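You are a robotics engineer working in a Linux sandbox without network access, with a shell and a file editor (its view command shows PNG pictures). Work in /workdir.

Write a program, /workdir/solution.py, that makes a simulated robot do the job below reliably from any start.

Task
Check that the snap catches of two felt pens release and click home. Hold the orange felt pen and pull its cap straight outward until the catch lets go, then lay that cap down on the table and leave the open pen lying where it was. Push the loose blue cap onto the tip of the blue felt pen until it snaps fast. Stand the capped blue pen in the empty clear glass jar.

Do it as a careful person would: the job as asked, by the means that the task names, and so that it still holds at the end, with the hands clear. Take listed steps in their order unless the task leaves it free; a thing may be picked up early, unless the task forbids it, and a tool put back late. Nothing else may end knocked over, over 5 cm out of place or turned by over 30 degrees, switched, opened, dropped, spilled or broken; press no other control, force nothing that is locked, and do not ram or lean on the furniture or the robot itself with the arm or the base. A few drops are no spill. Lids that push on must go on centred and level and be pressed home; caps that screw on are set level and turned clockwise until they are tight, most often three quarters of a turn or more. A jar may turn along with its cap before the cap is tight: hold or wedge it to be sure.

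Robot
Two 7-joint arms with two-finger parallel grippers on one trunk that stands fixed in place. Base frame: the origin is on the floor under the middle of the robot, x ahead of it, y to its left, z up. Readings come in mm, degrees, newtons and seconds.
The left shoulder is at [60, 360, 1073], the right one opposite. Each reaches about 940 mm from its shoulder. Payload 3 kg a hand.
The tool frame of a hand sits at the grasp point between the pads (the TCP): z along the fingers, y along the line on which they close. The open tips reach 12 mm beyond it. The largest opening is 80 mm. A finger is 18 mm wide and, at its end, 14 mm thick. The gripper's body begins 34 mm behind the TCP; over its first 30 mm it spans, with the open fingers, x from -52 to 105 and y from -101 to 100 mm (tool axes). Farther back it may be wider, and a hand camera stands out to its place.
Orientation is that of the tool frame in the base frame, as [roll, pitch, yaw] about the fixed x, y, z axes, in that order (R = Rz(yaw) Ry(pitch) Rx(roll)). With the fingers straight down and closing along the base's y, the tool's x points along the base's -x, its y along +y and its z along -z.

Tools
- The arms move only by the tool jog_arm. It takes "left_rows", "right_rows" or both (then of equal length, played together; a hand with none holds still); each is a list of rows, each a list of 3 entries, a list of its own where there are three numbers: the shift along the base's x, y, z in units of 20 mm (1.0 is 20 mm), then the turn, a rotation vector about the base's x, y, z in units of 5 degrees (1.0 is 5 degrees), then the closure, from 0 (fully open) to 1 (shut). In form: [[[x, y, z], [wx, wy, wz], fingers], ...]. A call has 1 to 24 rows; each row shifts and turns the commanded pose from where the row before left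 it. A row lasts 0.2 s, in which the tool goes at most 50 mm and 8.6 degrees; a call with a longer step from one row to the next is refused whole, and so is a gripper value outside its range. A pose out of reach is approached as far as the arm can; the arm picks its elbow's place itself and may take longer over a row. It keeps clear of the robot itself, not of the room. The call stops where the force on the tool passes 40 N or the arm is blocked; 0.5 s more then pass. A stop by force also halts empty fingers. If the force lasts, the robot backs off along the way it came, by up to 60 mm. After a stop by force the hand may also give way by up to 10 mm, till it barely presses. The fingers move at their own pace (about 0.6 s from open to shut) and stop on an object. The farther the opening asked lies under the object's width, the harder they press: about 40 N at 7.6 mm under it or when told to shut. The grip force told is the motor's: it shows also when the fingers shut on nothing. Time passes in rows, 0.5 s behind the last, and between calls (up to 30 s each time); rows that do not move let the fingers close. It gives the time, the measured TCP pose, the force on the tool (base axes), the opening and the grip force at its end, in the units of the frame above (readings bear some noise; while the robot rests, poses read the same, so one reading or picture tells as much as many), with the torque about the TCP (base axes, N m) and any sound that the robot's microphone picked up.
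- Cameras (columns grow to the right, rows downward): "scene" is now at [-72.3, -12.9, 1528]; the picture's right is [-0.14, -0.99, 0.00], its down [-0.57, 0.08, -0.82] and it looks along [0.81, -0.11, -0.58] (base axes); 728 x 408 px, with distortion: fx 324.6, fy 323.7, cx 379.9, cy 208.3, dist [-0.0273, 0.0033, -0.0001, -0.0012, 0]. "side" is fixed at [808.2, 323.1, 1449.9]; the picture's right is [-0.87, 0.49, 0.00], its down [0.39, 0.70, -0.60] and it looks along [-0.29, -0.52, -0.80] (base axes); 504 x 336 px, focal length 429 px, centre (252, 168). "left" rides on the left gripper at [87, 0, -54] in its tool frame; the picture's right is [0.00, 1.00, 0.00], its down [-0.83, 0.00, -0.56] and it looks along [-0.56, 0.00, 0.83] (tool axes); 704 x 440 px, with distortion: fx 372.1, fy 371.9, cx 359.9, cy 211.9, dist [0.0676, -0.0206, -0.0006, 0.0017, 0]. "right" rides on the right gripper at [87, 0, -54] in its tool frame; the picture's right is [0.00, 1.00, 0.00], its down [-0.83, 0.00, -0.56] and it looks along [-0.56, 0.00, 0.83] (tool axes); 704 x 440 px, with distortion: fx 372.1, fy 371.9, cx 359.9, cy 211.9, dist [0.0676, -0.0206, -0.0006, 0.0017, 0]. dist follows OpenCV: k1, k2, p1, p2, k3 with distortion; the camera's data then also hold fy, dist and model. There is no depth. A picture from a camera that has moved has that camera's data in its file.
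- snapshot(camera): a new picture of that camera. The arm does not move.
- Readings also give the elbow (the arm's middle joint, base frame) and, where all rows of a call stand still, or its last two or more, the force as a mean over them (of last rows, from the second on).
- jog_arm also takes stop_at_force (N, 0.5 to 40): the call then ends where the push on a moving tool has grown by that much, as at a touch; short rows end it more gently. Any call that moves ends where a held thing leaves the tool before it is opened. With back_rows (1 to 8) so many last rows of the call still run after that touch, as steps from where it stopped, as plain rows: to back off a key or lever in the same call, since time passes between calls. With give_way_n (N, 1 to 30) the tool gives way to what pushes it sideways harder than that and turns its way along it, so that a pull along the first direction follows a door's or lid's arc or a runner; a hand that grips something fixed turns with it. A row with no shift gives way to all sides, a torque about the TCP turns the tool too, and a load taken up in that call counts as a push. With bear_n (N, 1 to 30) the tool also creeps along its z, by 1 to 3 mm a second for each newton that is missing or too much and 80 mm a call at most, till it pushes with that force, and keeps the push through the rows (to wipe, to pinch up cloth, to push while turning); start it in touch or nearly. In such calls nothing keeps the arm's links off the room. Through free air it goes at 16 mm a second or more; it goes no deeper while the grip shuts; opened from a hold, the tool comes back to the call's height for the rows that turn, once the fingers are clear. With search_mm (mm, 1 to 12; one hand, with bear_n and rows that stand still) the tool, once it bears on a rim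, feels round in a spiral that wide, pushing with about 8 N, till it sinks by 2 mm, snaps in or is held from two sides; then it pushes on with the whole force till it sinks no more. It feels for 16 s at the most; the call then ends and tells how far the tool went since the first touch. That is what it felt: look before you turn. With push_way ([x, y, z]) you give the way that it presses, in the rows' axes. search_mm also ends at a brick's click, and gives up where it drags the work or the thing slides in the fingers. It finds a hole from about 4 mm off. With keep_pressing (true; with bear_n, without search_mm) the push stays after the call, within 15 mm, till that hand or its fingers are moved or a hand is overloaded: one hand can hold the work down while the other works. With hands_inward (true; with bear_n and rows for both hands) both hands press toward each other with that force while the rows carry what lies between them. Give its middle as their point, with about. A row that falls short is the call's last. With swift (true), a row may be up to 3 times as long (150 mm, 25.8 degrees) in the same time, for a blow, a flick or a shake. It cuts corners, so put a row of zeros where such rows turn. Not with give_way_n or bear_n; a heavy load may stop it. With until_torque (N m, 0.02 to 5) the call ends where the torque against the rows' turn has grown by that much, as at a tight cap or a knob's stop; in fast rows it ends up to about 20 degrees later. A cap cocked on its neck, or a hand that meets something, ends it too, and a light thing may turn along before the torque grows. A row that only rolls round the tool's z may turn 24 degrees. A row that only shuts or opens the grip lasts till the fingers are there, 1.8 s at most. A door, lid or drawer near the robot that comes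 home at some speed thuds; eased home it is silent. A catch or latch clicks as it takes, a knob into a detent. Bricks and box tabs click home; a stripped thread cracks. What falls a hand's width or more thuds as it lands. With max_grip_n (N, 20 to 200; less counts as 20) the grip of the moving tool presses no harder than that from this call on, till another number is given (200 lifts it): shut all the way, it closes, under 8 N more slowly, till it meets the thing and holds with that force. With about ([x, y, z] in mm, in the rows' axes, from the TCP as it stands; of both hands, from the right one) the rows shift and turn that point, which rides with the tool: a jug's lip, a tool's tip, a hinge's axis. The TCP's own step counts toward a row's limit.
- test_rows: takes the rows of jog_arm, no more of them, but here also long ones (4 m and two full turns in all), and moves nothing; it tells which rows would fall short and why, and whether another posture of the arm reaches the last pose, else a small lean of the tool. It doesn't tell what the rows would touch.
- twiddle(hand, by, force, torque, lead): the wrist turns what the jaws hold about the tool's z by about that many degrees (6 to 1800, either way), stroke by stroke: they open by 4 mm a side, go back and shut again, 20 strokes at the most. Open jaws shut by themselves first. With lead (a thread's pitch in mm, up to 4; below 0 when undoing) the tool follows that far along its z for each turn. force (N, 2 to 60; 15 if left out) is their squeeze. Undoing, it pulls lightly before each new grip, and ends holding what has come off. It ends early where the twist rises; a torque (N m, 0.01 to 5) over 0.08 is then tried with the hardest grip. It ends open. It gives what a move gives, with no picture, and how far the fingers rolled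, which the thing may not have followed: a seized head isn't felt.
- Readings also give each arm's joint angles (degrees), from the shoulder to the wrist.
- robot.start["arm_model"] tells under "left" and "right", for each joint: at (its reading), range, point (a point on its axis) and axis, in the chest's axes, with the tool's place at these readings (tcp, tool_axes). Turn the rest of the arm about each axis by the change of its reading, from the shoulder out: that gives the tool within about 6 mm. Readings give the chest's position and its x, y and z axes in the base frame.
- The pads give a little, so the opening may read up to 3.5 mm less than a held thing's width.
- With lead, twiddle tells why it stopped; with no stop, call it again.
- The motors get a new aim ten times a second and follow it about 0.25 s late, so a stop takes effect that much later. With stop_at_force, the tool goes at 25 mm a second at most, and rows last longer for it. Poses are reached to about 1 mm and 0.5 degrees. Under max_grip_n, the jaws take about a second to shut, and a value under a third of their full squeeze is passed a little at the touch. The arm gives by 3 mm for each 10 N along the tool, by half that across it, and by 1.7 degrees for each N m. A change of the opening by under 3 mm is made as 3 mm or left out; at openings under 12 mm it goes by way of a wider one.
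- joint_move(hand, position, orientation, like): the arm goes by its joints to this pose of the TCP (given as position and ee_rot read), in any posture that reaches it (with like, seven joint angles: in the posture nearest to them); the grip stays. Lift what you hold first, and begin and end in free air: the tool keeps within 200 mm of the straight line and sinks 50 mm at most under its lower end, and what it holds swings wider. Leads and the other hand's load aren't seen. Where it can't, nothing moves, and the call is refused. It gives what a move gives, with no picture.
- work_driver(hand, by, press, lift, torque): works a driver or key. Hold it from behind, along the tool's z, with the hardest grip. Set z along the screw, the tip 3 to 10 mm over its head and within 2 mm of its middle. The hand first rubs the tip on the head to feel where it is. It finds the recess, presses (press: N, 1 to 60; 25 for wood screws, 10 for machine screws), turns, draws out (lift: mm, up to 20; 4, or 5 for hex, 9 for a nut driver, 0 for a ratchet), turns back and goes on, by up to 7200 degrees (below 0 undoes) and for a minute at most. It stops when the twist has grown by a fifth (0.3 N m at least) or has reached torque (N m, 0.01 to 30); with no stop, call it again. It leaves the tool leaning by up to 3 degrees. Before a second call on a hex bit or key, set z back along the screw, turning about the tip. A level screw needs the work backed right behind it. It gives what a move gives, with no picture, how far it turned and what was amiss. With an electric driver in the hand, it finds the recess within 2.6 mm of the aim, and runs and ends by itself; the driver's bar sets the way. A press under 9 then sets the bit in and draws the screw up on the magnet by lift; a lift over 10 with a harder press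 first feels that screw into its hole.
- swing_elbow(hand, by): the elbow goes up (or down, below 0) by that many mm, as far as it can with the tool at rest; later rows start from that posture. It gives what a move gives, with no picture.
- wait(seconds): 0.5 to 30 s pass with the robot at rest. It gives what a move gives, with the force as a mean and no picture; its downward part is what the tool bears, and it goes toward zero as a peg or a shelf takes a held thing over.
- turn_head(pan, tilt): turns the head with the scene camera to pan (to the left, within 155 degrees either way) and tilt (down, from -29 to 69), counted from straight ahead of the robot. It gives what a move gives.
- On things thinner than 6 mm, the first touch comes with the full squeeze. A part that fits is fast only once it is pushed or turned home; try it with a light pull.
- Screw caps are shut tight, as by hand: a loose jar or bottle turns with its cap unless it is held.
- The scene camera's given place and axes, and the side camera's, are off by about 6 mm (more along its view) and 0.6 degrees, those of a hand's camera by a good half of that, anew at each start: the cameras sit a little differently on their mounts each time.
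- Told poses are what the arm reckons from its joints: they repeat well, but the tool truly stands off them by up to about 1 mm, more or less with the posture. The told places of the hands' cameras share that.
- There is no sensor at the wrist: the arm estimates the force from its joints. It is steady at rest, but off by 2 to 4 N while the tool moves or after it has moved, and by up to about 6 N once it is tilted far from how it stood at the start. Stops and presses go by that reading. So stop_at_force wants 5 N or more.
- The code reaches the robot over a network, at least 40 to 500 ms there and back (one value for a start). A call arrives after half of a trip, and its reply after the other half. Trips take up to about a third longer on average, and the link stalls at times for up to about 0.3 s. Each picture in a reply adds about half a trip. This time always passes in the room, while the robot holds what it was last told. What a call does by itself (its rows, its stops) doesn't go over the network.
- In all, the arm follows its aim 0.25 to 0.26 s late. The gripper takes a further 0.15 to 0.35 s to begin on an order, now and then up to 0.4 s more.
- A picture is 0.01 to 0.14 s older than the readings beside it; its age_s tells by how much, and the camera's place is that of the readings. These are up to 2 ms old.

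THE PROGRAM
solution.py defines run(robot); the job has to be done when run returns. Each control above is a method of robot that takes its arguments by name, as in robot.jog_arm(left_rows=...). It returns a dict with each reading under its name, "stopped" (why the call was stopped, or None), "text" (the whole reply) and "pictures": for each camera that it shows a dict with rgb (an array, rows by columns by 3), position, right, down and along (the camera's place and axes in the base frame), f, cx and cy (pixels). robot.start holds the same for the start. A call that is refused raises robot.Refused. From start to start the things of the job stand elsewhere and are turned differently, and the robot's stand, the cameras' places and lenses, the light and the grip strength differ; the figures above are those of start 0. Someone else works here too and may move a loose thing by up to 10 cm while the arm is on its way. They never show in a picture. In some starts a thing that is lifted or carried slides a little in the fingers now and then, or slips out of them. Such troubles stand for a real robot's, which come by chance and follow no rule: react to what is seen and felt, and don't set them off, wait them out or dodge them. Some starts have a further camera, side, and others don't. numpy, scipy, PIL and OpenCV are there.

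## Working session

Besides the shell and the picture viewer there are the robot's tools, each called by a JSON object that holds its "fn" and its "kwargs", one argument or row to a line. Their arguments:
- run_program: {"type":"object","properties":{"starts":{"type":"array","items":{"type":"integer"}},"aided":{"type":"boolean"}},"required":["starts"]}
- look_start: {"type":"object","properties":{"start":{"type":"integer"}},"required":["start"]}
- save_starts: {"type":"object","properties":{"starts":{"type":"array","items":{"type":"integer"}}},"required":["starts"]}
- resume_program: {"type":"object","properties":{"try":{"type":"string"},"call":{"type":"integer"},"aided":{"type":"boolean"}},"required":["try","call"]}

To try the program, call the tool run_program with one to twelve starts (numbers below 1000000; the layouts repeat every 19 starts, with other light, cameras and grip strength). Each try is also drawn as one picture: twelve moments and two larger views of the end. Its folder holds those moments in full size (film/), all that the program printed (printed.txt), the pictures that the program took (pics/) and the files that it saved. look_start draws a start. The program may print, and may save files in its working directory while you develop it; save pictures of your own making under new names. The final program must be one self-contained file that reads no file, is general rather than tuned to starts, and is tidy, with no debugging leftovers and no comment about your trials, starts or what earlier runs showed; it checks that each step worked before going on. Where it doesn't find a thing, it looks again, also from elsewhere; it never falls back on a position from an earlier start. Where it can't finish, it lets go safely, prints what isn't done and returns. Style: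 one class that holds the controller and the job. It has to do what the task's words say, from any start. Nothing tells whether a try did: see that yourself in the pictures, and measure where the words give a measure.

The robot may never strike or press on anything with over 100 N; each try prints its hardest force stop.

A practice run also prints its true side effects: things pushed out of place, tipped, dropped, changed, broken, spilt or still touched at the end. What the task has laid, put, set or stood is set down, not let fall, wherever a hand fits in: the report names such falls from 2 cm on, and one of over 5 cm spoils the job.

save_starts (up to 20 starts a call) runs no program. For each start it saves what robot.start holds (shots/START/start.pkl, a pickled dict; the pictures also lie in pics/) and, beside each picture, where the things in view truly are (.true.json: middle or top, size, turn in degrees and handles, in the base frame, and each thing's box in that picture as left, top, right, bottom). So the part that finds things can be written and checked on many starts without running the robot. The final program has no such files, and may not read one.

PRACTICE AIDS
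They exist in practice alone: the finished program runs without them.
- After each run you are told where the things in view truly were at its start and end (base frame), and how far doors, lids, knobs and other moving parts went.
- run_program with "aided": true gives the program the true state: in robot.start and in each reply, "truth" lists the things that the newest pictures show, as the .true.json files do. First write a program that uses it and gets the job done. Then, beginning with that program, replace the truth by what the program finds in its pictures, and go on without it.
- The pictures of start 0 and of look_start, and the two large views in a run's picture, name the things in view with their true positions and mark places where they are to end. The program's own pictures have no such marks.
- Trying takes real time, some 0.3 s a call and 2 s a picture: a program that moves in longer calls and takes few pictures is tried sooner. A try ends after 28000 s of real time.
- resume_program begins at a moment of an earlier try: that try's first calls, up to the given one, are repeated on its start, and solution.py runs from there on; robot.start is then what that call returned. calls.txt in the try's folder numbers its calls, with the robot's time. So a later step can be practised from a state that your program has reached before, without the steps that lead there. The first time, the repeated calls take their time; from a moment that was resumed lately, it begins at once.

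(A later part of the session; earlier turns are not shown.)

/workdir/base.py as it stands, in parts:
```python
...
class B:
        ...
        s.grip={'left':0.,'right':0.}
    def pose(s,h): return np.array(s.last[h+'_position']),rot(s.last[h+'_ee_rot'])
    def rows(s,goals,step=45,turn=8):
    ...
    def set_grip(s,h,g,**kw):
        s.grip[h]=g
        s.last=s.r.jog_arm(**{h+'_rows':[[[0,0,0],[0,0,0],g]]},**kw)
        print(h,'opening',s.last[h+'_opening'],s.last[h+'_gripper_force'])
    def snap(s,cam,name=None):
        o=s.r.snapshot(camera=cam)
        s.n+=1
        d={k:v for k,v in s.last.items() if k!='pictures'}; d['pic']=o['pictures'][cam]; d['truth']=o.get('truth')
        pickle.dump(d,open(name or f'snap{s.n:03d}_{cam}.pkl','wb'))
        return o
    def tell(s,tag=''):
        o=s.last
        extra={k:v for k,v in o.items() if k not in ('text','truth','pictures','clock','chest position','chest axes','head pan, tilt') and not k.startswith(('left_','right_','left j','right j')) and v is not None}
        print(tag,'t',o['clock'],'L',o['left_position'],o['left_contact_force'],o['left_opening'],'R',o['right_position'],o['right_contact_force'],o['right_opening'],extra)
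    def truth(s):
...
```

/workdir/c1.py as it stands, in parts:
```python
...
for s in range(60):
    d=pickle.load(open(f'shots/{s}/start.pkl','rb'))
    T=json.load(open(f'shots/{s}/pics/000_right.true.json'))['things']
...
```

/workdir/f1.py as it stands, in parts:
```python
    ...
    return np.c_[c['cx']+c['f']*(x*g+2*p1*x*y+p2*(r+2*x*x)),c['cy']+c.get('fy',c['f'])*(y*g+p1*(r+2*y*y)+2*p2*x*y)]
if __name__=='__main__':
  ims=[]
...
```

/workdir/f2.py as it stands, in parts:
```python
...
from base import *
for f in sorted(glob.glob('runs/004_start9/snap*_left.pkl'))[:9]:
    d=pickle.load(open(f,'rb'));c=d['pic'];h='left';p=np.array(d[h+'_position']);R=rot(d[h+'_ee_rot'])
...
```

View /workdir/m.png

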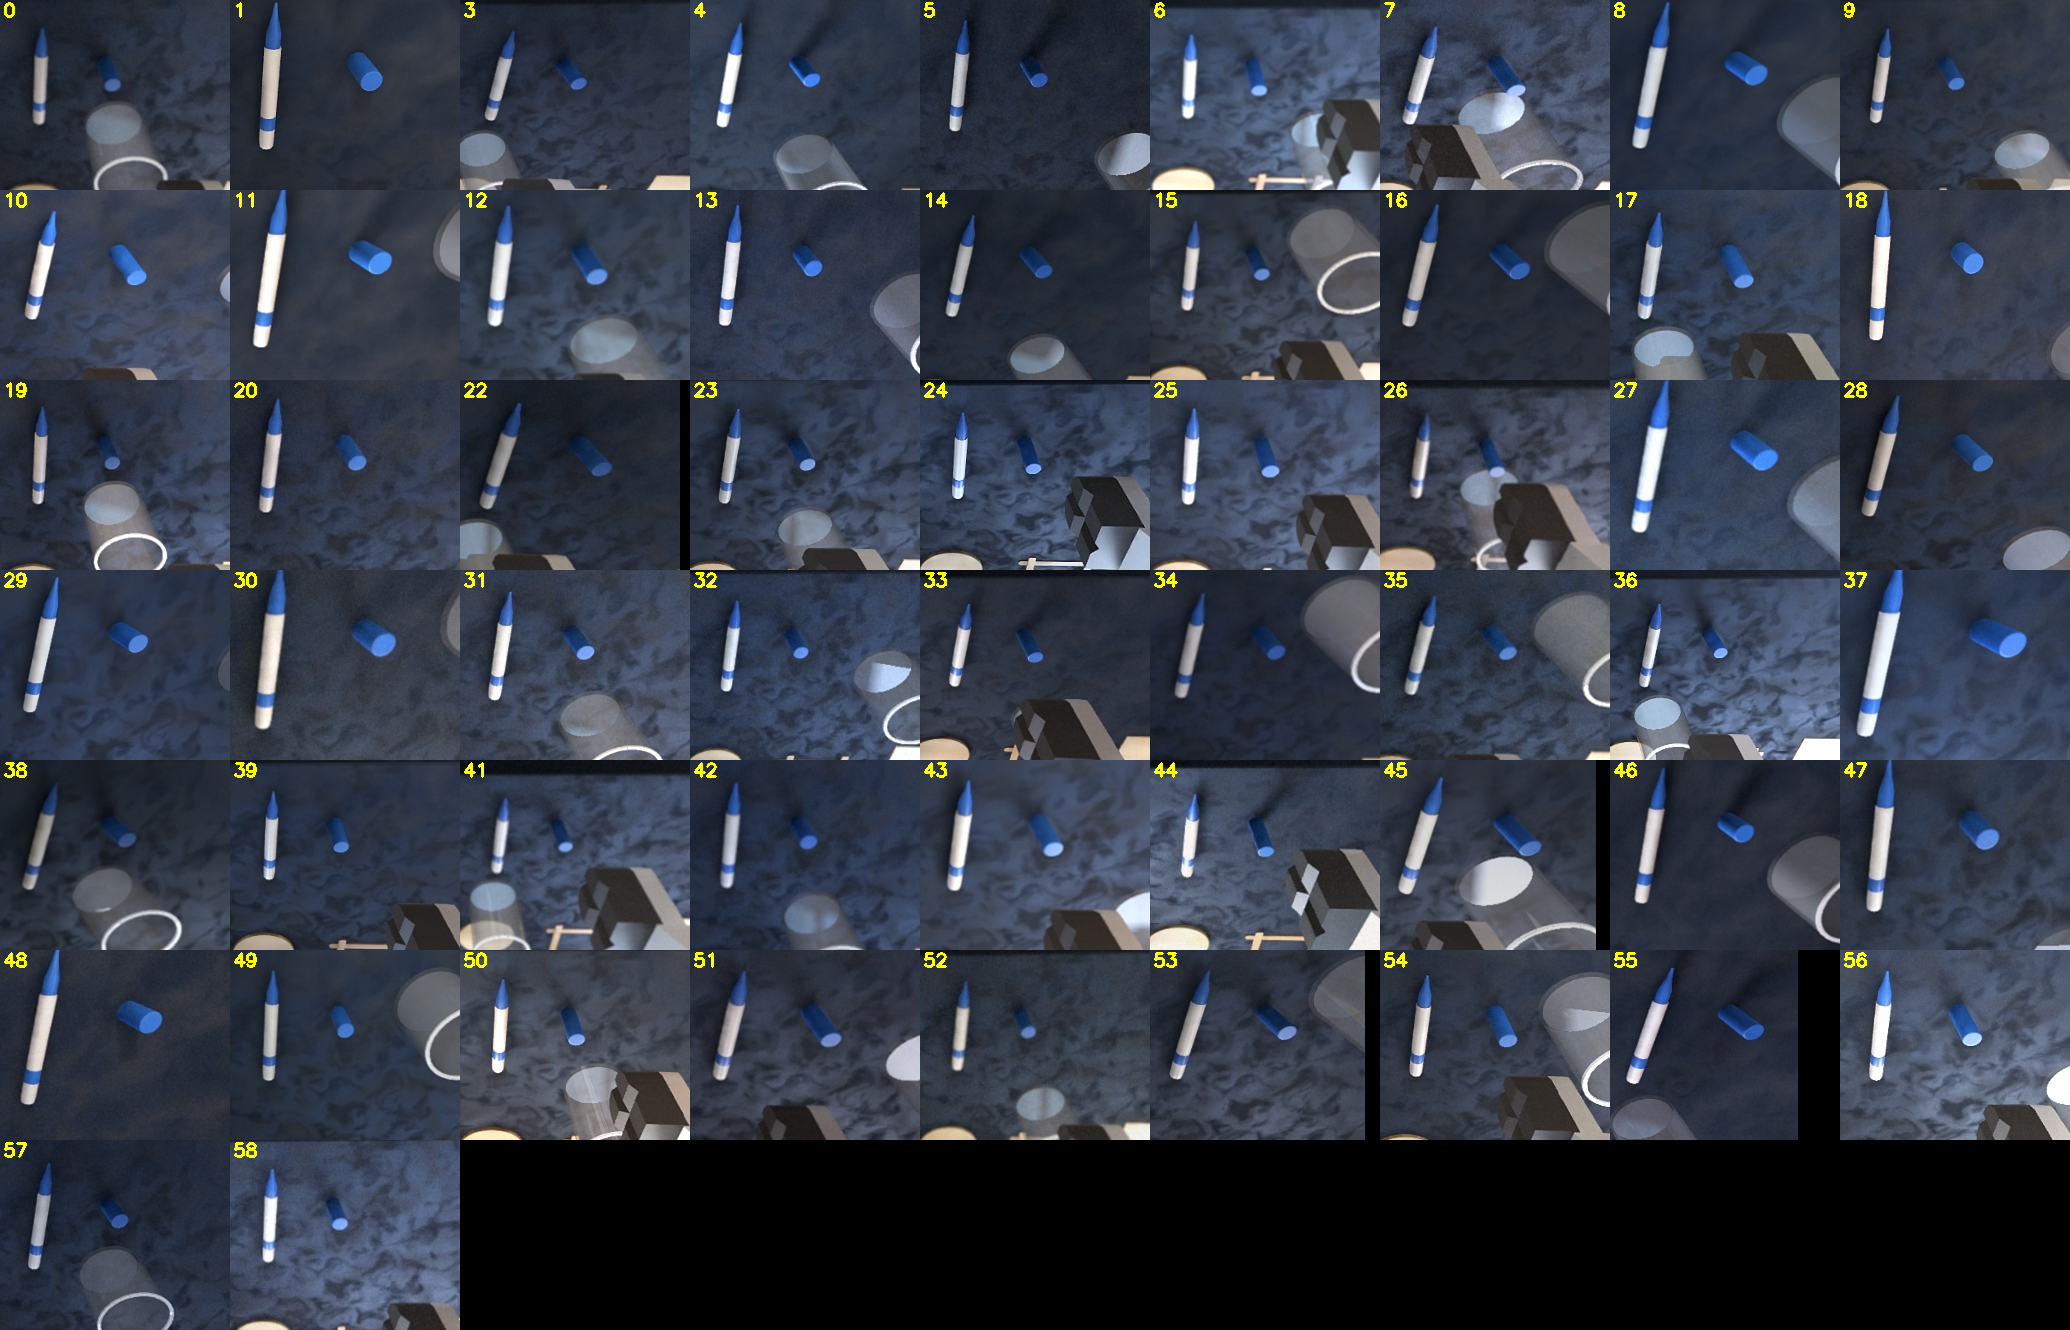

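```bash
mkdir -p /workdir/src; cd /workdir; cat > v0.py <<'E'
import pickle,numpy as np,cv2,time
from types import SimpleNamespace as NS
from scipy.ndimage import map_coordinates
from base import *
MOUNT=np.eye(4);MOUNT[:3,:3]=np.array([[0,1,0],[-.8271,0,-.5621],[-.5621,0,.8271]]).T;MOUNT[:3,3]=[86.6,0,-53]
def project(view,points):
    q=(points-view.pose[:3,3])@view.pose[:3,:3]
    depth=np.maximum(q[...,2],1.0); x,y=q[...,0]/depth,q[...,1]/depth
    k1,k2,p1,p2,k3=view.dist; r=np.minimum(x*x+y*y,2.5); g=1+r*(k1+r*(k2+r*k3))
    return np.stack([x*g+2*p1*x*y+p2*(r+2*x*x),y*g+p1*(r+2*y*y)+2*p2*x*y],-1)*view.focus+view.centre
def mkview(c):
    T=np.eye(4);T[:3,:3]=np.c_[c['right'],c['down'],c['along']];T[:3,3]=c['position']
    rgb=cv2.GaussianBlur(c['rgb'].astype(np.float32),(0,0),0.7)
    return NS(pose=T,dist=c['dist'],focus=np.array([c['f'],c['fy']]),centre=np.array([c['cx'],c['cy']]),rgb=c['rgb'],
      tones=np.stack([rgb[...,2]-rgb[...,0],rgb[...,0]-rgb[...,2],rgb.min(2)]))
FE=[((8.8,9.35,-4.5),(8.8,9.35,6),(0,-1,0),6),((7,8.55,-6),(-8,8.55,-6),(0,-1,0),6),((8.8,14.25,-4.5),(8.8,14.25,6),(0,1,0),3),((8.8,10,9.05),(8.8,12.8,9.05),(0,0,1),2),((8.8,8,-6.1),(8.8,1,-6.1),(0,0,1),4)]
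def finger(opening):
    P,T,O=[],[],[]
    for sg in(1,-1):
        for a,b,o,n in FE:
            P.append((np.linspace(a,b,n)+[0,opening/2,0])*[1,sg,1]);T.append(np.tile(np.subtract(b,a)*[1,sg,1],(n,1)));O.append(np.tile(np.multiply(o,[1,sg,1]),(n,1)))
    return np.vstack(P),np.vstack(T),np.vstack(O)
def normals(view,P,T,O):
    u=project(view,P);t=project(view,P+0.01*T)-u;n=t[:,::-1]*[1,-1];n/=np.linalg.norm(n,axis=1)[:,None]
    return u,n*np.sign(np.sum(n*(project(view,P+0.1*O)-u),1))[:,None]
def calib(v,opening):
    v=NS(**vars(v));v.pose=MOUNT
    P,T,O=finger(opening);u,n=normals(v,P,T,O)
    g=np.arange(-12,12.1,.7);G=np.stack(np.meshgrid(g,g,np.arange(-12,12.1,1.5)),-1).reshape(-1,3)@MOUNT[:3,:3].T
    U=project(v,P+G[:,None]);L=np.log(v.tones[2]+15)
    def at(U): return L[np.clip(np.rint(U[...,1]).astype(int),0,439),np.clip(np.rint(U[...,0]).astype(int),0,703)]
    S=np.tanh((at(U-2.5*n)-at(U+2.5*n))/0.4).mean(1);k=S.argmax();p=G[k]
    for reach in(4,3,2):
        u,n=normals(v,P+p,T,O);s=np.arange(-reach-1,reach+1.01,.5);Q=u[:,None]+s[:,None]*n[:,None]
        pr=map_coordinates(v.tones[2],[Q[...,1],Q[...,0]],order=1,mode='nearest');gr=pr[:,:-2]-pr[:,2:];j=gr[:,1:-1].argmax(1)+1;i=np.arange(len(j))
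        a,b,c=gr[i,j-1],gr[i,j],gr[i,j+1];e=s[j+1]+.5*np.clip(.5*(a-c)/np.minimum(a-2*b+c,-1e-6),-.5,.5);w0=np.clip(b/8,0,1)
        J=np.stack([np.sum((project(v,P+p+d*.1)-u)*n,1)/.1 for d in np.eye(3)],1);d=np.zeros(3)
        for _ in range(5):
            w=w0/(1+((e-J@d)/.8)**2);d=np.linalg.solve(J.T@(J*w[:,None])+1e-3*np.eye(3),J.T@(w*e))
        p=p+d
    return p,S[k],e-J@d,w0
if __name__=='__main__':
    R=[];E=[]
    for s in range(60):
        d=pickle.load(open(f'shots/{s}/start.pkl','rb'))
        for h in('left','right'):
            t=time.time();p,S,e,w=calib(mkview(d['pictures'][h]),d[h+'_opening']);R.append(np.r_[p,S,np.median(np.abs(e)),s]);E.append(np.where(w>.9,e,np.nan))
    R=np.array(R);print(time.time()-t,R.mean(0).round(2),R.std(0).round(2),np.abs(R).max(0).round(2));print(R[np.argsort(R[:,3])[:5]].round(2));print(np.nanmedian(E,0).round(1))
    import glob
    for f in sorted(glob.glob('runs/002_start0/snap*_left.pkl'))+sorted(glob.glob('runs/004_start9/snap*_left.pkl'))[:7]+sorted(glob.glob('runs/003_start9/snap*_left.pkl'))[:5]:
        d=pickle.load(open(f,'rb'));p,S,e,w=calib(mkview(d['pic']),d['left_opening']);print(f,d['left_opening'],p.round(2),S.round(2))
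E
python3 v0.py
```

```text
0.0744466781616211 [ 0.37 -0.18  1.29  0.78  0.35 29.5 ] [ 3.14  2.29  3.69  0.07  0.16 17.32] [ 8.39  6.63  8.5   0.92  1.11 59.  ]
[[ 7.14 -0.55 -6.24  0.56  0.61  5.  ]
 [-1.46 -4.05  2.64  0.62  0.34 38.  ]
 [-4.28  0.61  8.15  0.62  0.45 16.  ]
 [ 1.15  0.23 -4.82  0.64  0.52 37.  ]
 [-1.67 -3.29  3.74  0.64  0.35 36.  ]]
[-0.1 -0.1 -0.1  0.   0.   0.1  0.   0.   0.1  0.1  0.  -0.1  0.2  0.
 -0.1  0.2  0.1 -2.2  0.1  0.   0.1 -0.1 -0.  -0.   0.   0.   0.   0.1
  0.1  0.1  0.1  0.1  0.   0.2  0.1  0.   0.1 -0.1 -2.2 -0.1  0.   0. ]
runs/002_start0/snap001_left.pkl 79.9 [-4.75  0.01  1.57] 0.76
runs/002_start0/snap003_left.pkl 79.9 [-4.73  0.02  1.57] 0.76
runs/002_start0/snap010_left.pkl 79.9 [-4.68  0.01  1.6 ] 0.69
runs/002_start0/snap012_left.pkl 16.3 [-4.94 -0.14  2.55] 0.74
runs/002_start0/snap014_left.pkl 0.0 [-15.98  -0.18  10.48] 0.7
runs/004_start9/snap002_left.pkl 40.0 [-3.43 -0.66  5.7 ] 0.93
runs/004_start9/snap003_left.pkl 40.0 [-3.43 -0.66  5.7 ] 0.93
runs/004_start9/snap004_left.pkl 40.0 [-3.43 -0.66  5.67] 0.92
runs/004_start9/snap005_left.pkl 15.6 [-3.68 -0.67  5.8 ] 0.93
runs/004_start9/snap006_left.pkl 15.6 [-3.77 -0.67  5.86] 0.93
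runs/004_start9/snap007_left.pkl 15.6 [-3.87 -0.71  6.  ] 0.88
runs/004_start9/snap009_left.pkl 15.6 [-3.8  -0.7   5.88] 0.85
runs/003_start9/snap001_left.pkl 40.0 [-3.46 -0.62  5.75] 0.89
runs/003_start9/snap002_left.pkl 40.0 [-3.46 -0.64  5.7 ] 0.9
runs/003_start9/snap003_left.pkl 12.2 [-3.36 -0.63  5.57] 0.89
runs/003_start9/snap004_left.pkl 12.2 [-3.55 -0.66  5.74] 0.8
runs/003_start9/snap005_left.pkl 12.2 [-3.46 -0.63  5.68] 0.87
```

```bash
cd /workdir; cat > v1.py <<'E'
from v0 import *
from PIL import Image
def cal(c,op):
    v=mkview(c);p,_,_,_=calib(v,op);M=MOUNT.copy();M[:3,3]-=p
    v.pose=v.pose@np.linalg.inv(MOUNT)@M;return v
ims=[]
for f,h,y0,z in(('runs/004_start9/snap001_right.pkl','right',-150,727),('runs/003_start9/snap001_left.pkl','left',146,727),('shots/37/start.pkl','right',-100,727),('shots/48/start.pkl','right',-100,727),('shots/11/start.pkl','right',-150,727),('shots/8/start.pkl','left',146,727)):
    d=pickle.load(open(f,'rb'));v=cal(d['pic'] if 'pic' in d else d['pictures'][h],d[h+'_opening']);print(v.pose[:3,3])
    S=12;X,Y=np.meshgrid(np.arange(590,740,1/S),np.arange(y0-10,y0+10,1/S))
    u=project(v,np.stack([X,Y,X*0+z],-1)).astype(np.float32)
    im=cv2.remap(v.rgb,u[...,0],u[...,1],cv2.INTER_CUBIC)
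    for x in range(590,740,2): cv2.line(im,((x-590)*S,0),((x-590)*S,20 if x%10==0 else 8),(255,255,0))
    for x in range(590,740,10): cv2.putText(im,str(x),((x-590)*S+2,32),0,0.5,(255,255,0))
    for y in (-7,0,7): im[(10+y)*S,::6]=(255,0,0)
    ims.append(im)
Image.fromarray(np.vstack(ims)).save('m.png')
E
python3 v1.py
```

```text
[ 598.5108807  -149.52428749  785.54690391]
[595.15865923 148.18588579 858.16923978]
[ 579.03189946 -199.9559248  1006.01944999]
[ 573.8587761  -206.21656214 1057.4916854 ]
[ 576.37082977 -227.76696174 1045.14267602]
[ 433.37825848  276.37200481 1058.19800998]
```

View /workdir/m.png

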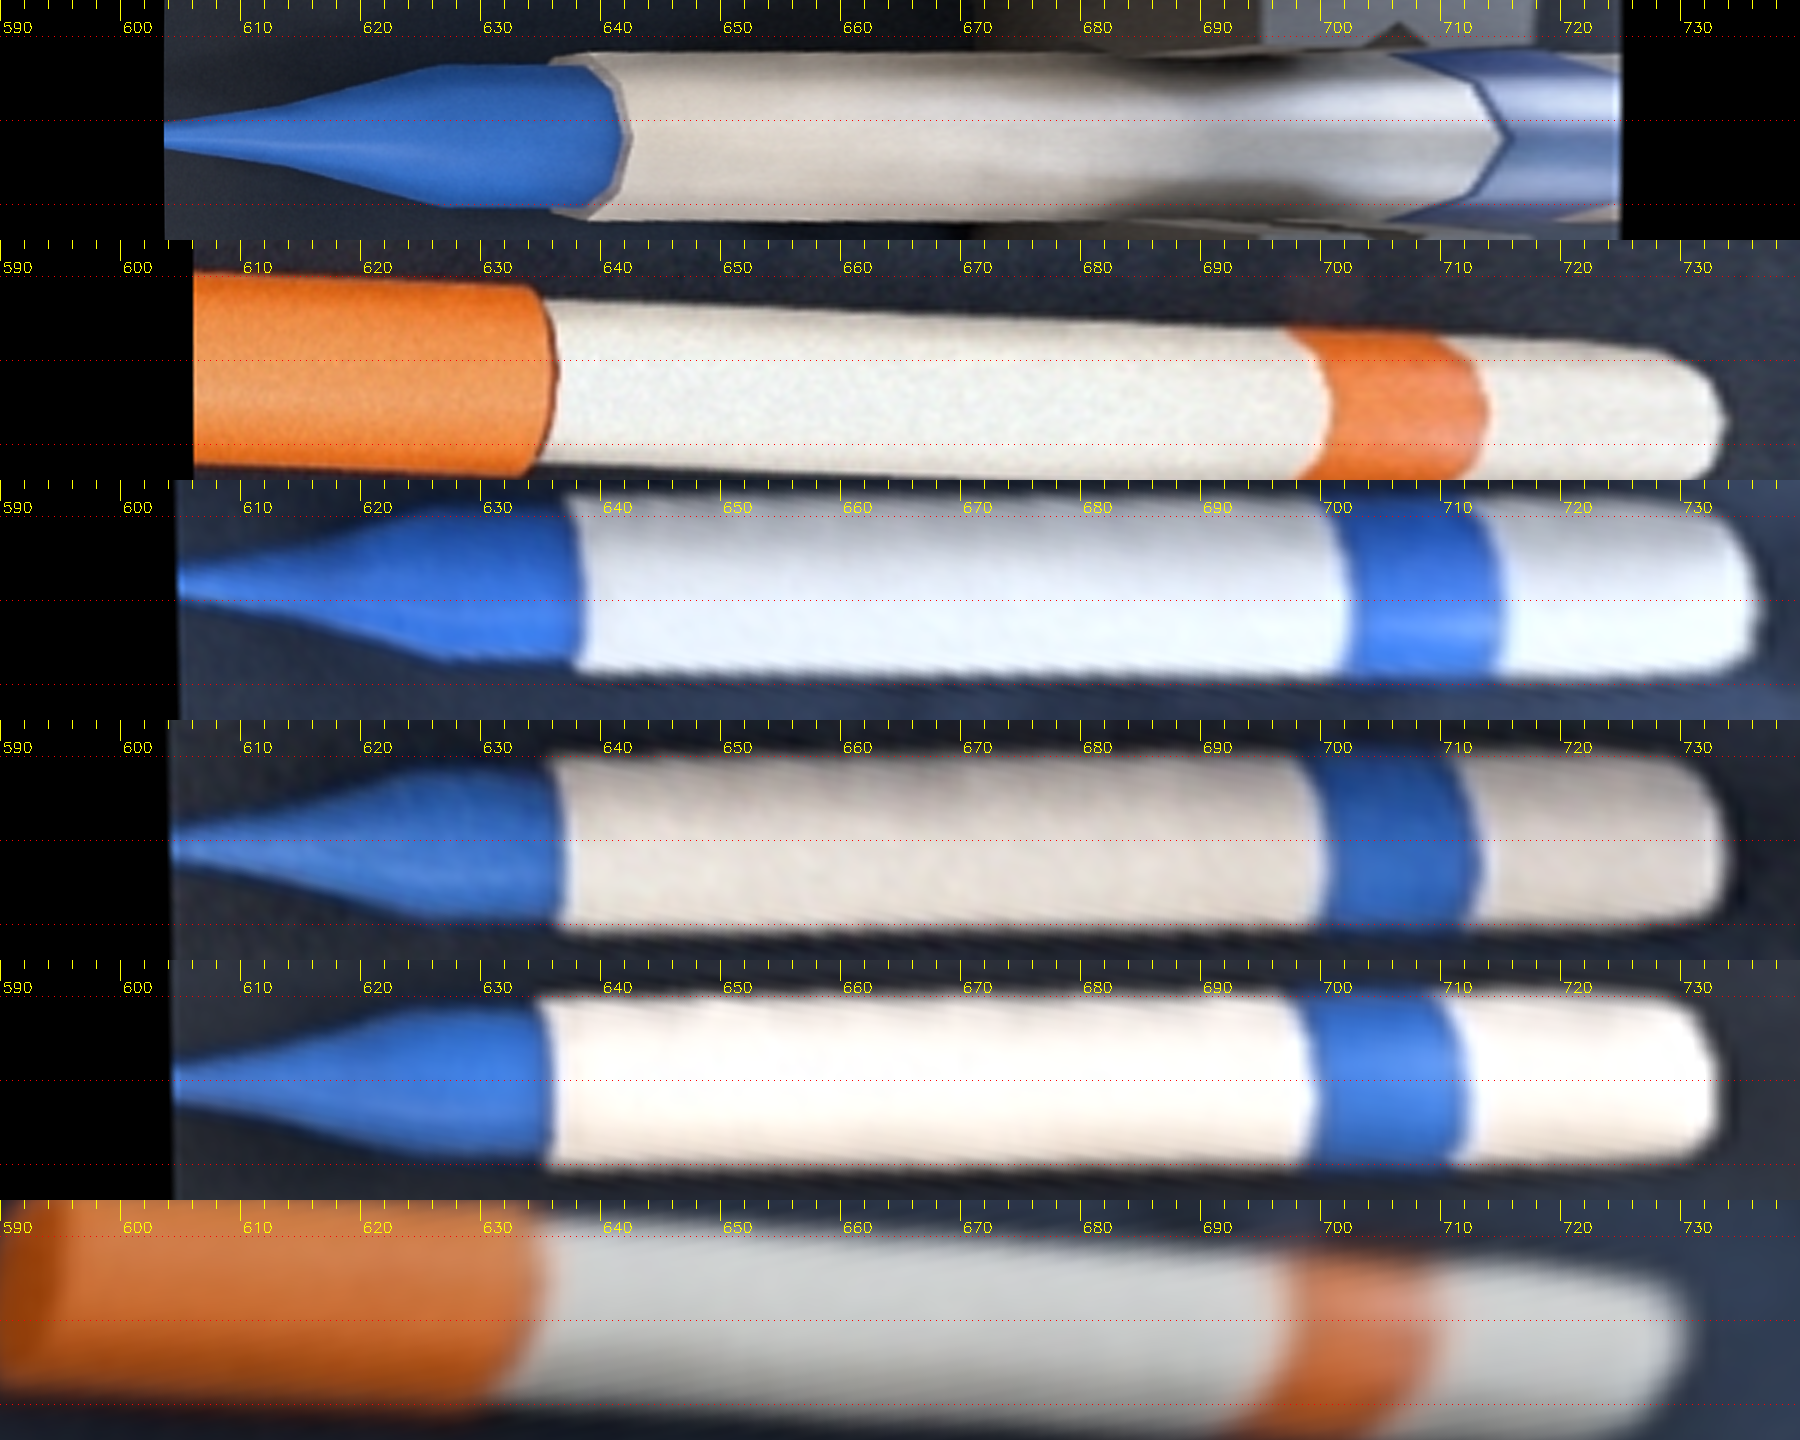

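```bash
cd /workdir; cat > src/a_head.py <<'E'
"""Uncap the orange felt pen, cap the blue one and stand it in the glass jar.

Lengths are in mm, angles in degrees, forces in N. A pose is a 4 x 4 matrix. The frame of a
pen or cap lies where the cap's mouth meets the barrel, with z toward the tip and the cap's
closed end. The jar's frame lies on the table under its middle. A step that fails raises
RuntimeError; the job then frees the hands, looks again and goes on from what it finds.
"""
import itertools
from types import SimpleNamespace

import cv2
import numpy as np
from scipy.ndimage import map_coordinates, minimum_filter
from scipy.spatial.transform import Rotation

UP = np.array([0.0, 0.0, 1.0])
FINGERS_DOWN = np.diag([-1.0, 1.0, -1.0])
HANDS = ("left", "right")
OTHER = {"left": "right", "right": "left"}
SIDE = {"left": 1.0, "right": -1.0}

# The arm: the wrist's offsets from the TCP and its greatest usable distance from the shoulder.
WRIST_BACK, WRIST_OFFSET, WRIST_REACH = 207.0, 88.0, 703.0
MOUNT = np.array([[0.0, -0.8271, -0.5621, 86.6],
                  [1.0, 0.0, 0.0, 0.0],
                  [0.0, -0.5621, 0.8271, -53.0],
                  [0.0, 0.0, 0.0, 1.0]])

# The hand as boxes (low corner, high corner) in the tool frame; a finger's y counts from its pad.
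CAMERA_BOX = ((72, -17, -86), (106, 17, -48))
BODY_BOXES = (((-19, -102, -64), (19, 102, -34)), ((-27, -102, -100), (27, 102, -64)),
              ((-53, -17, -80), (-19, 17, -41)), ((19, -6, -100), (72, 6, -70)),
              ((-62, -62, -250), (62, 62, -102)))
FINGER_BOXES = (((-10.5, 8, -34), (10.5, 27, -6)), ((-8.5, 0, -6), (8.5, 14.5, 12)))
# Light-to-dark edges of a finger: from, to, the way to the dark side, number of samples.
FINGER_EDGES = (((8.8, 9.35, -4.5), (8.8, 9.35, 6), (0, -1, 0), 6),
                ((7, 8.55, -6), (-8, 8.55, -6), (0, -1, 0), 6),
                ((8.8, 14.25, -4.5), (8.8, 14.25, 6), (0, 1, 0), 3),
                ((8.8, 11.5, 9.05), (8.8, 12.8, 9.05), (0, 0, 1), 2),
                ((8.8, 7, -6.1), (8.8, 1, -6.1), (0, 0, 1), 4))
READY_OPENING = 38.0

# Stretches of each shape along its axis: from, to, radius at both ends, whether it is coloured.
BARREL = ((-95.5, -88, 5.7, 7, False), (-88, -74, 7, 7, False), (-74, -62.5, 7, 7, True),
          (-62.5, 0, 7, 7, False))
TIP = ((0, 9, 5.9, 5.9, True), (9, 21.5, 5.9, 2.6, True), (21.5, 32, 2.6, 1, True))
CAP = ((0, 39, 7.9, 7.9, True),)
SHAPES = {"open": BARREL + TIP, "capped": BARREL + CAP, "cap": CAP}
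# Places on the axis at which a shape's colours are compared with their surroundings.
PROBES = {"open": (-88, -80, -68, -56, -42, -26, -7, 5, 12),
          "capped": (-88, -80, -68, -56, -42, -26, -7, 7, 19, 31),
          "cap": (6, 15, 24, 33)}
PEN_END, TIP_END, CAP_LENGTH = -95.5, 32.0, 39.0
JAR_OUTER, JAR_INNER, JAR_HEIGHT, JAR_FLOOR = 36.0, 32.0, 85.0, 4.0
TONES = {"blue": 0, "orange": 1, "white": 2}
TABLE_HEIGHTS = (600.0, 880.0)
GRID = 4  # pixels between the rays of a picture's coarse grid


def unit(vectors):
    return vectors / np.maximum(np.linalg.norm(vectors, axis=-1, keepdims=True), 1e-9)


def across(vectors, axes):
    """The part of each vector that is square to its unit axis."""
    return vectors - np.sum(vectors * axes, axis=-1, keepdims=True) * axes


def turn(axis, degrees):
    """Rotation matrices about one axis, shaped like the angles."""
    vectors = np.multiply.outer(np.asarray(degrees, float), np.asarray(axis, float))
    matrices = Rotation.from_rotvec(vectors.reshape(-1, 3), degrees=True).as_matrix()
    return matrices.reshape(vectors.shape + (3,))


def swing(start, end):
    """The smallest rotation that takes one unit vector to another."""
    normal = np.cross(start, end)
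    return turn(unit(normal), np.degrees(np.arctan2(np.linalg.norm(normal), start @ end)))


def pose_of(rotation=np.eye(3), position=(0.0, 0.0, 0.0)):
    poses = np.zeros(np.broadcast_shapes(np.shape(rotation)[:-2], np.shape(position)[:-1]) + (4, 4))
    poses[..., :3, :3], poses[..., :3, 3], poses[..., 3, 3] = rotation, position, 1.0
    return poses


def shifted(poses, shift):
    return pose_of(poses[..., :3, :3], poses[..., :3, 3] + shift)


def along(distance):
    """The pose that lies so far along z."""
    return pose_of(position=np.multiply.outer(distance, UP))


def carry(poses, points):
    """Points of a frame, as seen from the frame that the poses are given in."""
    return points @ np.swapaxes(poses[..., :3, :3], -1, -2) + poses[..., None, :3, 3]


def lying(position, heading):
    """The pose of a thing whose axis lies level, with x down."""
    return pose_of(turn(UP, heading) @ turn((0, 1, 0), 90), position)


def combinations(*values):
    return np.array(list(itertools.product(*values)), float).T


class PenJob:
    """Controller for the two arms and the job that they do."""

E
cat > src/c_see.py <<'E'
    # ------------------------------------------------------------------ pictures

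    def view_of(self, hand, picture):
        """A hand camera's picture, with its corrected pose, its tones and what the hands hide."""
        axes = np.column_stack([picture["right"], picture["down"], picture["along"]])
        told = pose_of(Rotation.from_matrix(axes).as_matrix(), picture["position"])
        self.pose[hand] = told @ np.linalg.inv(MOUNT)
        rgb = cv2.GaussianBlur(np.asarray(picture["rgb"], np.float32), (0, 0), 0.8)
        excess = rgb[..., 2] - rgb[..., 0]
        view = SimpleNamespace(
            pose=self.pose[hand] @ self.mount[hand], size=np.array(rgb.shape[1::-1]),
            focus=np.array([picture["f"], picture.get("fy", picture["f"])]),
            centre=np.array([picture["cx"], picture["cy"]]),
            dist=np.asarray(picture.get("dist", np.zeros(5)), float),
            tones=np.stack([excess, -excess, rgb.min(axis=2)]),
            level=rgb[..., 2] + rgb[..., 0] + 25.0)
        view.eye = view.pose[:3, 3]
        pixels = np.stack(np.meshgrid(*(np.arange(0, n, GRID) for n in view.size)), axis=-1)
        flat = ((pixels - view.centre) / view.focus).reshape(-1, 1, 2)
        flat = cv2.undistortPoints(flat, np.eye(3), view.dist).reshape(pixels.shape)
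        view.rays = unit(np.dstack([flat, np.ones(flat.shape[:2])])) @ view.pose[:3, :3].T
        view.free = np.full(flat.shape[:2], np.inf)
        for each in HANDS:
            to_tool = np.linalg.inv(self.pose[each])
            eye, rays = carry(to_tool, view.eye)[0], view.rays @ to_tool[:3, :3].T + 1e-9
            for low, high in self.boxes(self.opening(each))[int(each == hand):]:
                first, second = (low - eye) / rays, (high - eye) / rays
                enter = np.minimum(first, second).max(axis=-1)
                hit = (enter > 0) & (enter < np.maximum(first, second).min(axis=-1))
                view.free[hit] = np.minimum(view.free[hit], enter[hit])
        view.free = minimum_filter(view.free, 3)
        return view

    def look(self, hand):
        return self.view_of(hand, self.robot.snapshot(camera=hand)["pictures"][hand])

    @staticmethod
    def project(view, points):
        local = (points - view.pose[:3, 3]) @ view.pose[:3, :3]
        depth = np.maximum(local[..., 2], 0.01)
        x, y = np.clip(local[..., 0] / depth, -3, 3), np.clip(local[..., 1] / depth, -3, 3)
        k1, k2, p1, p2, k3 = view.dist
        square = np.minimum(x * x + y * y, 2.5)
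        gain = 1 + square * (k1 + square * (k2 + square * k3))
        return view.centre + view.focus * np.stack(
            [x * gain + 2 * p1 * x * y + p2 * (square + 2 * x * x),
             y * gain + p1 * (square + 2 * y * y) + 2 * p2 * x * y], axis=-1)

    def locate(self, view, points):
        """The rows and columns of points, and whether they are in plain sight."""
        pixels = np.rint(self.project(view, points)).astype(int)
        inside = np.all((pixels >= 2) & (pixels < view.size - 2), axis=-1)
        columns, rows = np.moveaxis(np.clip(pixels, 0, view.size - 1), -1, 0)
        distance = np.linalg.norm(points - view.eye, axis=-1)
        return rows, columns, inside & (distance < view.free[rows // GRID, columns // GRID] + 2)

    @staticmethod
    def on_plane(view, height, mask=True):
        """Where the chosen rays of a picture's grid meet a level plane."""
        rays = view.rays[mask & (view.rays[..., 2] < -0.35)]
        return view.eye + rays * (height - view.eye[2]) / rays[:, 2:]

    # ------------------------------------------------------------------ fitting models to pictures

    @staticmethod
    def radius(shape, places):
        """A shape's radius at places along its axis, and whether it is coloured there."""
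        table = np.array(SHAPES[shape], float)
        index = np.minimum(np.searchsorted(table[:, 1], places), len(table) - 1)
        start, end, first, last, coloured = table[index].T
        return first + (last - first) * (places - start) / (end - start), coloured > 0

    def outline(self, thing, eye):
        """Edge samples of a thing in its own frame: points, tangents, outward ways and tones."""
        marks = []

        def ring(place, radius, angles, outward, tone):
            radial = turn(UP, np.degrees(np.arctan2(eye[1], eye[0])) + np.array(angles))[..., 0]
            marks.extend((place * UP + radius * way, np.cross(UP, way), outward(way), tone)
                         for way in radial)

        if thing.shape == "jar":
            ring(JAR_HEIGHT, JAR_OUTER, range(0, 360, 12), lambda way: way, TONES["white"])
            ring(JAR_HEIGHT, JAR_INNER, range(0, 360, 12), lambda way: -way, TONES["white"])
            return [np.array(column) for column in zip(*marks)]
        stretches = SHAPES[thing.shape]
        tones = [TONES[thing.colour if stretch[4] else "white"] for stretch in stretches]
        distance = np.hypot(eye[0], eye[1])
        for (start, end, first, last, _), tone in zip(stretches, tones):
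            count = max(2, int((end - start) / 6))
            for share in (np.arange(count) + 0.5) / count:
                radius = first + share * (last - first)
                graze = np.degrees(np.arccos(min(radius / distance, 0.7)))
                ring(start + share * (end - start), radius, (-graze, graze), lambda way: way, tone)
        near = np.array([-40, -20, 0, 20, 40])
        for before, after in zip(stretches, stretches[1:]):
            if before[4] != after[4]:
                ring(after[0], max(before[3], after[2]) if eye[2] > after[0] and after[2] > before[3]
                     else min(before[3], after[2]) if eye[2] > after[0] else max(before[3], after[2]),
                     near, lambda way: UP if before[4] else -UP, TONES[thing.colour])
        for place, radius, sign, tone in ((stretches[0][0], stretches[0][2], -1, tones[0]),
                                          (stretches[-1][1], stretches[-1][3], 1, tones[-1])):
            if radius > 2:
                facing = sign * (eye[2] - place) > 0
                ring(place, radius, near + 180 * facing, lambda way: way + sign * UP, tone)
        return [np.array(column) for column in zip(*marks)]

    def edges(self, view, pose, marks, reach):
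        """Searches across each sample for its edge: pixels, normals, offsets and weights."""
        points, tangents, outwards, tones = marks
        pixels = self.project(view, carry(pose, points))
        normals = unit(self.project(view, carry(pose, points + 0.01 * tangents)) - pixels)
        normals = normals[:, ::-1] * (1, -1)
        ways = self.project(view, carry(pose, points + 0.1 * outwards)) - pixels
        normals *= np.where(np.sum(normals * ways, axis=1) < 0, -1, 1)[:, None]
        steps = np.arange(-reach - 1.5, reach + 1.6, 0.5)
        line = pixels[:, None] + steps[:, None] * normals[:, None]
        layers = np.broadcast_to(tones[:, None], line.shape[:2])
        profile = map_coordinates(view.tones, [layers, line[..., 1], line[..., 0]], order=1,
                                  mode="nearest")
        drop, steps = profile[:, :-4] - profile[:, 4:], steps[2:-2]
        best = np.argmax((drop * (1 - 0.4 * (steps / reach) ** 2))[:, 1:-1], axis=1) + 1
        before, peak, after = (drop[np.arange(len(best)), best + k] for k in (-1, 0, 1))
        fraction = np.clip(0.5 * (before - after) / np.minimum(before - 2 * peak + after, -1e-6), -1, 1)
        return pixels, normals, steps[best] + 0.5 * fraction, np.clip((peak - 4) / 14, 0, 1)

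    def fit(self, views, marks_from, pose, spread, reach=4.0, pivot=0.0):
        """Moves a pose till its model's edges lie on those in the pictures.

        spread: how far it may go along its x, y and z, and turn about its x and y through the
        pivot on its axis. Returns the pose and the share of visible samples that met an edge.
        """
        def moved(change):
            rotation = Rotation.from_rotvec([change[3], change[4], 0], degrees=True).as_matrix()
            return pose @ along(pivot) @ pose_of(rotation, change[:3]) @ along(-pivot)

        change, prior = np.zeros(5), np.diag(4.0 / np.square(spread))
        for share in (1.0, 0.7, 0.4, 0.2, 0.0):
            now, parts = moved(change), []
            for view in views:
                marks, seen = marks_from(view, now)
                scale = view.focus[0] / np.linalg.norm(now[:3, 3] - view.eye)
                width = 2.5 + share * reach * scale
                pixels, normals, offsets, weights = self.edges(view, now, marks, width)
                slopes = np.column_stack([
                    np.sum((self.project(view, carry(moved(change + step), marks[0])) - pixels)
                           * normals, axis=1) / 0.05 for step in 0.05 * np.eye(5)])
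                parts.append(np.column_stack([slopes, offsets, weights,
                                              np.full(len(seen), 0.3 * width)])[seen])
            rows = np.vstack(parts)
            if len(rows) < 8:
                return pose, 0.0
            slopes, (offsets, weights, tolerance), step = rows[:, :5], rows[:, 5:].T, np.zeros(5)
            for _ in range(6):
                trust = weights / (1 + ((offsets - slopes @ step) / tolerance) ** 2)
                step = np.linalg.solve(slopes.T @ (slopes * trust[:, None]) + prior,
                                       slopes.T @ (trust * offsets) - prior @ change)
            change += step
        return moved(change), np.mean((np.abs(offsets - slopes @ step) < 1.6) & (weights > 0.3))

    def refine(self, views, thing, pose, spread, reach=4.0, pivot=0.0):
        def marks_from(view, now):
            marks = self.outline(thing, carry(np.linalg.inv(now), view.eye)[0])
            return marks, self.locate(view, carry(now, marks[0]))[2]

        return self.fit(views, marks_from, pose, spread, reach, pivot)

    def calibrate(self, hand, view):
        """Finds where the camera sits on the hand from the edges of the fingers in its picture."""
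        half = np.array([0, self.opening(hand) / 2, 0])
        samples = [((point + half) * mirror, np.subtract(end, start) * mirror, dark * mirror,
                    TONES["white"])
                   for mirror in np.array([(1, 1, 1), (1, -1, 1)])
                   for start, end, dark, count in FINGER_EDGES
                   for point in np.linspace(start, end, count)]
        marks = [np.array(column) for column in zip(*samples)]
        tool = view.pose @ np.linalg.inv(MOUNT)
        normals = self.edges(view, tool, marks, 1.0)[1]
        steps = np.arange(-12, 12.1, 0.7)
        shifts = combinations(steps, steps, steps[::2]).T @ view.pose[:3, :3].T
        pixels = self.project(view, carry(tool, marks[0]) + shifts[:, None])
        shade = np.log(view.tones[TONES["white"]] + 15)
        light, dark = (map_coordinates(shade, (pixels + side * normals).T[::-1], order=0,
                                       mode="nearest") for side in (-2.5, 2.5))
        tool = shifted(tool, shifts[np.argmax(np.tanh((light - dark) / 0.4).mean(axis=0))])
        tool, support = self.fit([view], lambda *_: (marks, np.ones(len(samples), bool)), tool,
                                 (5, 5, 5, 0.01, 0.01), reach=0.5)
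        if support > 0.6:
            self.mount[hand] = np.linalg.inv(tool) @ view.pose
        return support > 0.6

    def likeness(self, view, thing, poses):
        """How well a thing at each pose explains the picture (0 to 1), and the share in sight."""
        if thing.shape == "jar":
            ring = turn(UP, np.arange(0, 360, 12))[..., 0]
            middle = (JAR_OUTER + JAR_INNER) / 2
            found = [self.locate(view, carry(poses, JAR_HEIGHT * UP + radius * ring))
                     for radius in (middle, middle - 6, middle + 6)]
            rim, inner, outer = (view.tones[TONES["white"], rows, columns]
                                 for rows, columns, _ in found)
            scores = np.clip((rim - np.maximum(inner, outer)) / 25, 0, 1)
            seen = found[0][2] & found[2][2]
            return (scores * seen).sum(axis=-1) / np.maximum(seen.sum(axis=-1), 1), seen.mean(axis=-1)
        places = np.array(PROBES[thing.shape], float)
        radii, coloured = self.radius(thing.shape, places)
        colour = TONES[thing.colour]
        tones, radii = np.where(coloured, colour, TONES["white"]), radii[:, None]
        axes, points = poses[..., None, :3, 2], carry(poses, np.outer(places, UP))
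        sight = unit(view.eye - points)
        sideways = unit(np.cross(axes, sight)) * (radii + 4.5)
        rows, columns, seen = self.locate(view, points + radii * unit(across(sight, axes)))
        inside, paint = view.tones[tones, rows, columns], view.tones[colour, rows, columns]
        purity = np.clip((paint / view.level[rows, columns] - 0.1) / 0.2, 0, 1)
        flanks = [view.tones[(tones, *self.locate(view, points + sign * sideways)[:2])]
                  for sign in (1, -1)]
        scores = np.clip((inside - np.maximum(*flanks)) / 25, 0, 1)
        scores *= np.where(coloured, purity, 1 - purity)
        scores = (scores * seen).sum(axis=-1) / np.maximum(seen.sum(axis=-1), 1)
        stretches = SHAPES[thing.shape]
        for index, end in ((0, stretches[0][0]), (-1, stretches[-1][1])):
            way = unit(across(axes[..., 0, :] * np.sign(end - places[index]), sight[..., index, :]))
            beyond = carry(poses, end * UP)[..., 0, :] + way * (radii[index] + 4.5)
            end_rows, end_columns, end_seen = self.locate(view, beyond)
            drop = inside[..., index] - view.tones[tones[index], end_rows, end_columns]
            scores *= np.where(end_seen & seen[..., index], np.clip(0.6 + drop / 60, 0.6, 1), 1)
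        painted = np.where(seen & coloured, 0.5 + 0.5 * purity, 1).min(axis=-1)
        return scores * painted, seen.mean(axis=-1)

    # ------------------------------------------------------------------ finding things

    def guesses(self, view, thing, table):
        """Poses on a table of that height at which the picture might show the thing."""
        if thing.shape == "jar":
            return pose_of(position=self.on_plane(view, table + JAR_HEIGHT) - JAR_HEIGHT * UP)
        paint = view.tones[TONES[thing.colour], ::GRID, ::GRID]
        seeds = ((paint > 0.24 * view.level[::GRID, ::GRID])
                 & (paint > minimum_filter(paint, 9) + 30))
        if thing.shape != "cap":
            white = view.tones[TONES["white"], ::GRID, ::GRID]
            seeds &= -minimum_filter(-white, 7) > white + 25
            points = self.on_plane(view, table + 14, seeds) - 7 * UP
            return (lying(points[:, None], np.arange(0, 360, 5)) @ along(68.0)).reshape(-1, 4, 4)
        points = self.on_plane(view, table + 8, seeds)
        flat = lying(points[:, None], np.arange(0, 180, 15)).reshape(-1, 4, 4)
        upright = pose_of(position=self.on_plane(view, table + CAP_LENGTH / 2, seeds))
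        return np.concatenate([flat, upright]) @ along(-CAP_LENGTH / 2)

    def settle(self, views, thing, pose, slack, reach=4.0):
        """Refines the pose of a thing that rests on the table; slack is the play in height."""
        if abs(pose[2, 2]) > 0.5:
            return self.refine(views, thing, pose, (8, 8, slack, 0.01, 0.01), reach)
        middle = CAP_LENGTH / 2 if thing.shape == "cap" else -30.0
        return self.refine(views, thing, pose, (slack, 8, 8, 10, 0.01), reach, middle)

    def rating(self, views, thing, pose):
        """The thing's likeness in the picture that shows it best."""
        marks = [self.likeness(view, thing, pose) for view in views]
        return max(float(score * min(1.0, seen / 0.6) ** 2) for score, seen in marks)

    def detect(self, views, thing, tables, slack):
        """The best supported pose of a thing in the pictures, with its score."""
        found = []
        for view, table in itertools.product(views, tables):
            poses = self.guesses(view, thing, table) if view.eye[2] > table + 130 else []
            if not len(poses):
                continue
            poses = poses[self.plausible(thing, poses)]
            scores, seen = self.likeness(view, thing, poses)
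            scores *= np.minimum(1, seen / 0.8) ** 2
            for _ in range(4):
                if len(scores) and scores.max() > 0.3:
                    best = np.argmax(scores)
                    found.append((scores[best], view, poses[best]))
                    scores[np.linalg.norm(poses[:, :3, 3] - poses[best, :3, 3], axis=1) < 12] = 0
        best = 0.0, None
        for _, view, pose in sorted(found, key=lambda entry: -entry[0])[:8]:
            pose, support = self.settle([view], thing, pose, slack)
            score = self.rating([view], thing, pose) * support
            if score > best[0]:
                best = score, pose
        return best

    def plausible(self, thing, poses):
        """Which poses lie near the work and, for a cap, not on a pen."""
        keep = np.ones(len(poses), bool)
        if self.middle is not None:
            keep &= np.linalg.norm(poses[:, :2, 3] - self.middle[:2], axis=1) < 480
        pen = self.things.get(f"{thing.colour} pen")
        if thing.shape == "cap" and pen.pose is not None:
            centres = carry(poses, CAP_LENGTH / 2 * UP)
            keep &= np.linalg.norm(centres - self.spheres(pen, pen.pose)[:, :3], axis=-1).min(axis=1) > 12
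        return keep

E
cat > src/b_init.py <<'E'
    def __init__(self, robot):
        self.robot = robot
        self.pose, self.reading = {}, None
        self.note(robot.start)
        self.closure = {hand: 1 - self.opening(hand) / 80 for hand in HANDS}
        self.mount = {hand: MOUNT for hand in HANDS}
        self.load = {hand: None for hand in HANDS}
        self.table = self.middle = self.home = None
        self.things = {
            name: SimpleNamespace(name=name, shape=shape, colour=colour, pose=None, grip=None, placed=False)
            for name, shape, colour in (("orange pen", "capped", "orange"), ("blue pen", "open", "blue"),
                                        ("blue cap", "cap", "blue"), ("jar", "jar", "white"))}

    def note(self, reading):
        self.reading = reading
        for hand in HANDS:
            rotation = Rotation.from_euler("xyz", reading[f"{hand}_ee_rot"], degrees=True)
            self.pose[hand] = pose_of(rotation.as_matrix(), reading[f"{hand}_position"])

    def opening(self, hand):
        return self.reading[f"{hand}_opening"]

    @staticmethod
    def boxes(opening):
        """The hand's boxes: the camera first, the two fingertips last."""
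        fingers = [np.sort((np.array(box) + (0, opening / 2, 0)) * (1, side, 1), axis=0)
                   for box in FINGER_BOXES for side in (1, -1)]
        return np.array([CAMERA_BOX, *BODY_BOXES, *fingers], float)

    def spheres(self, thing, pose):
        """A thing as spheres: x, y, z and radius."""
        if thing.shape == "jar":
            ring = turn(UP, np.arange(0, 360, 10))[..., 0] * (JAR_OUTER - 2)
            points = np.vstack([ring + height * UP for height in (8, 33, 58, JAR_HEIGHT - 2)])
            return np.column_stack([carry(pose, points), np.full(len(points), 2.5)])
        stretches = SHAPES[thing.shape]
        places = np.arange(stretches[0][0] + 5, stretches[-1][1] - 2, 6.0)
        return np.column_stack([carry(pose, np.outer(places, UP)), self.radius(thing.shape, places)[0]])

E
cat > t1.py <<'E'
import pickle,json,glob,sys,time,numpy as np
from types import SimpleNamespace as NS
exec(''.join(open(f'src/{n}.py').read() for n in('a_head','b_init','c_see')))
def truth(s):
    T={}
    for f in glob.glob(f'shots/{s}/pics/*.true.json'):
        for t in json.load(open(f))['things']:
            if t['name']=='felt pen': T['orange pen' if t['centre'][1]>0 else 'blue pen']=np.array(t['centre'])
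            if 'top' in t: T['jar']=np.array(t['top'])-[0,0,4]
    T['blue cap']=T['blue pen']+[-16,70,-7]
    return T
if __name__=='__main__':
  E={}
  for s in range(int(sys.argv[1]),int(sys.argv[2])):
    d=pickle.load(open(f'shots/{s}/start.pkl','rb'));T=truth(s)
    j=PenJob(NS(start=d));t=time.time();ok=[j.calibrate(h,j.view_of(h,d['pictures'][h])) for h in HANDS]
    V=[j.view_of(h,d['pictures'][h]) for h in HANDS]
    out=f'{s} {"" if all(ok) else ok}'
    for n,th in j.things.items():
        if 'pen' in n: sc,p=j.detect(V,th,1050-np.geomspace(170,450,17),30)
        else: sc,p=j.detect(V,th,[720.],1)
        tp=lying(T[n]-[31.7,0,0],180) if 'pen' in n else pose_of(position=T[n])
        vis=max(j.likeness(v,th,tp)[1] for v in V)
        e=None if p is None else (carry(p,[0,0,-31.7 if 'pen' in n else 0])[0]-T[n])
        good=e is not None and np.linalg.norm(e)<10
        if good: E.setdefault(n,[]).append(np.r_[e,sc]); th.pose=p
        if (not good and (vis>.5 or sc>.2)) or (good and sc<.6): out+=f' | {n} vis {vis:.1f} sc {sc:.2f} {None if e is None else e.round(1)}'
    print(out,f'{time.time()-t:.1f}s')
  for n,e in E.items(): e=np.array(e);print(n,len(e),e.mean(0).round(2),e.std(0).round(2))
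E
python3 t1.py 0 60
```

```text
Traceback (most recent call last):
  File "/workdir/t1.py", line 20, in <module>
    if 'pen' in n: sc,p=j.detect(V,th,1050-np.geomspace(170,450,17),30)
                        ~~~~~~~~^^^^^^^^^^^^^^^^^^^^^^^^^^^^^^^^^^^^^^^
  File "<string>", line 420, in detect
  File "<string>", line 374, in likeness
  File "<string>", line 99, in carry
numpy._core._exceptions._ArrayMemoryError: Unable to allocate 6.84 GiB for an array with shape (17496, 17496, 3) and data type float64
```

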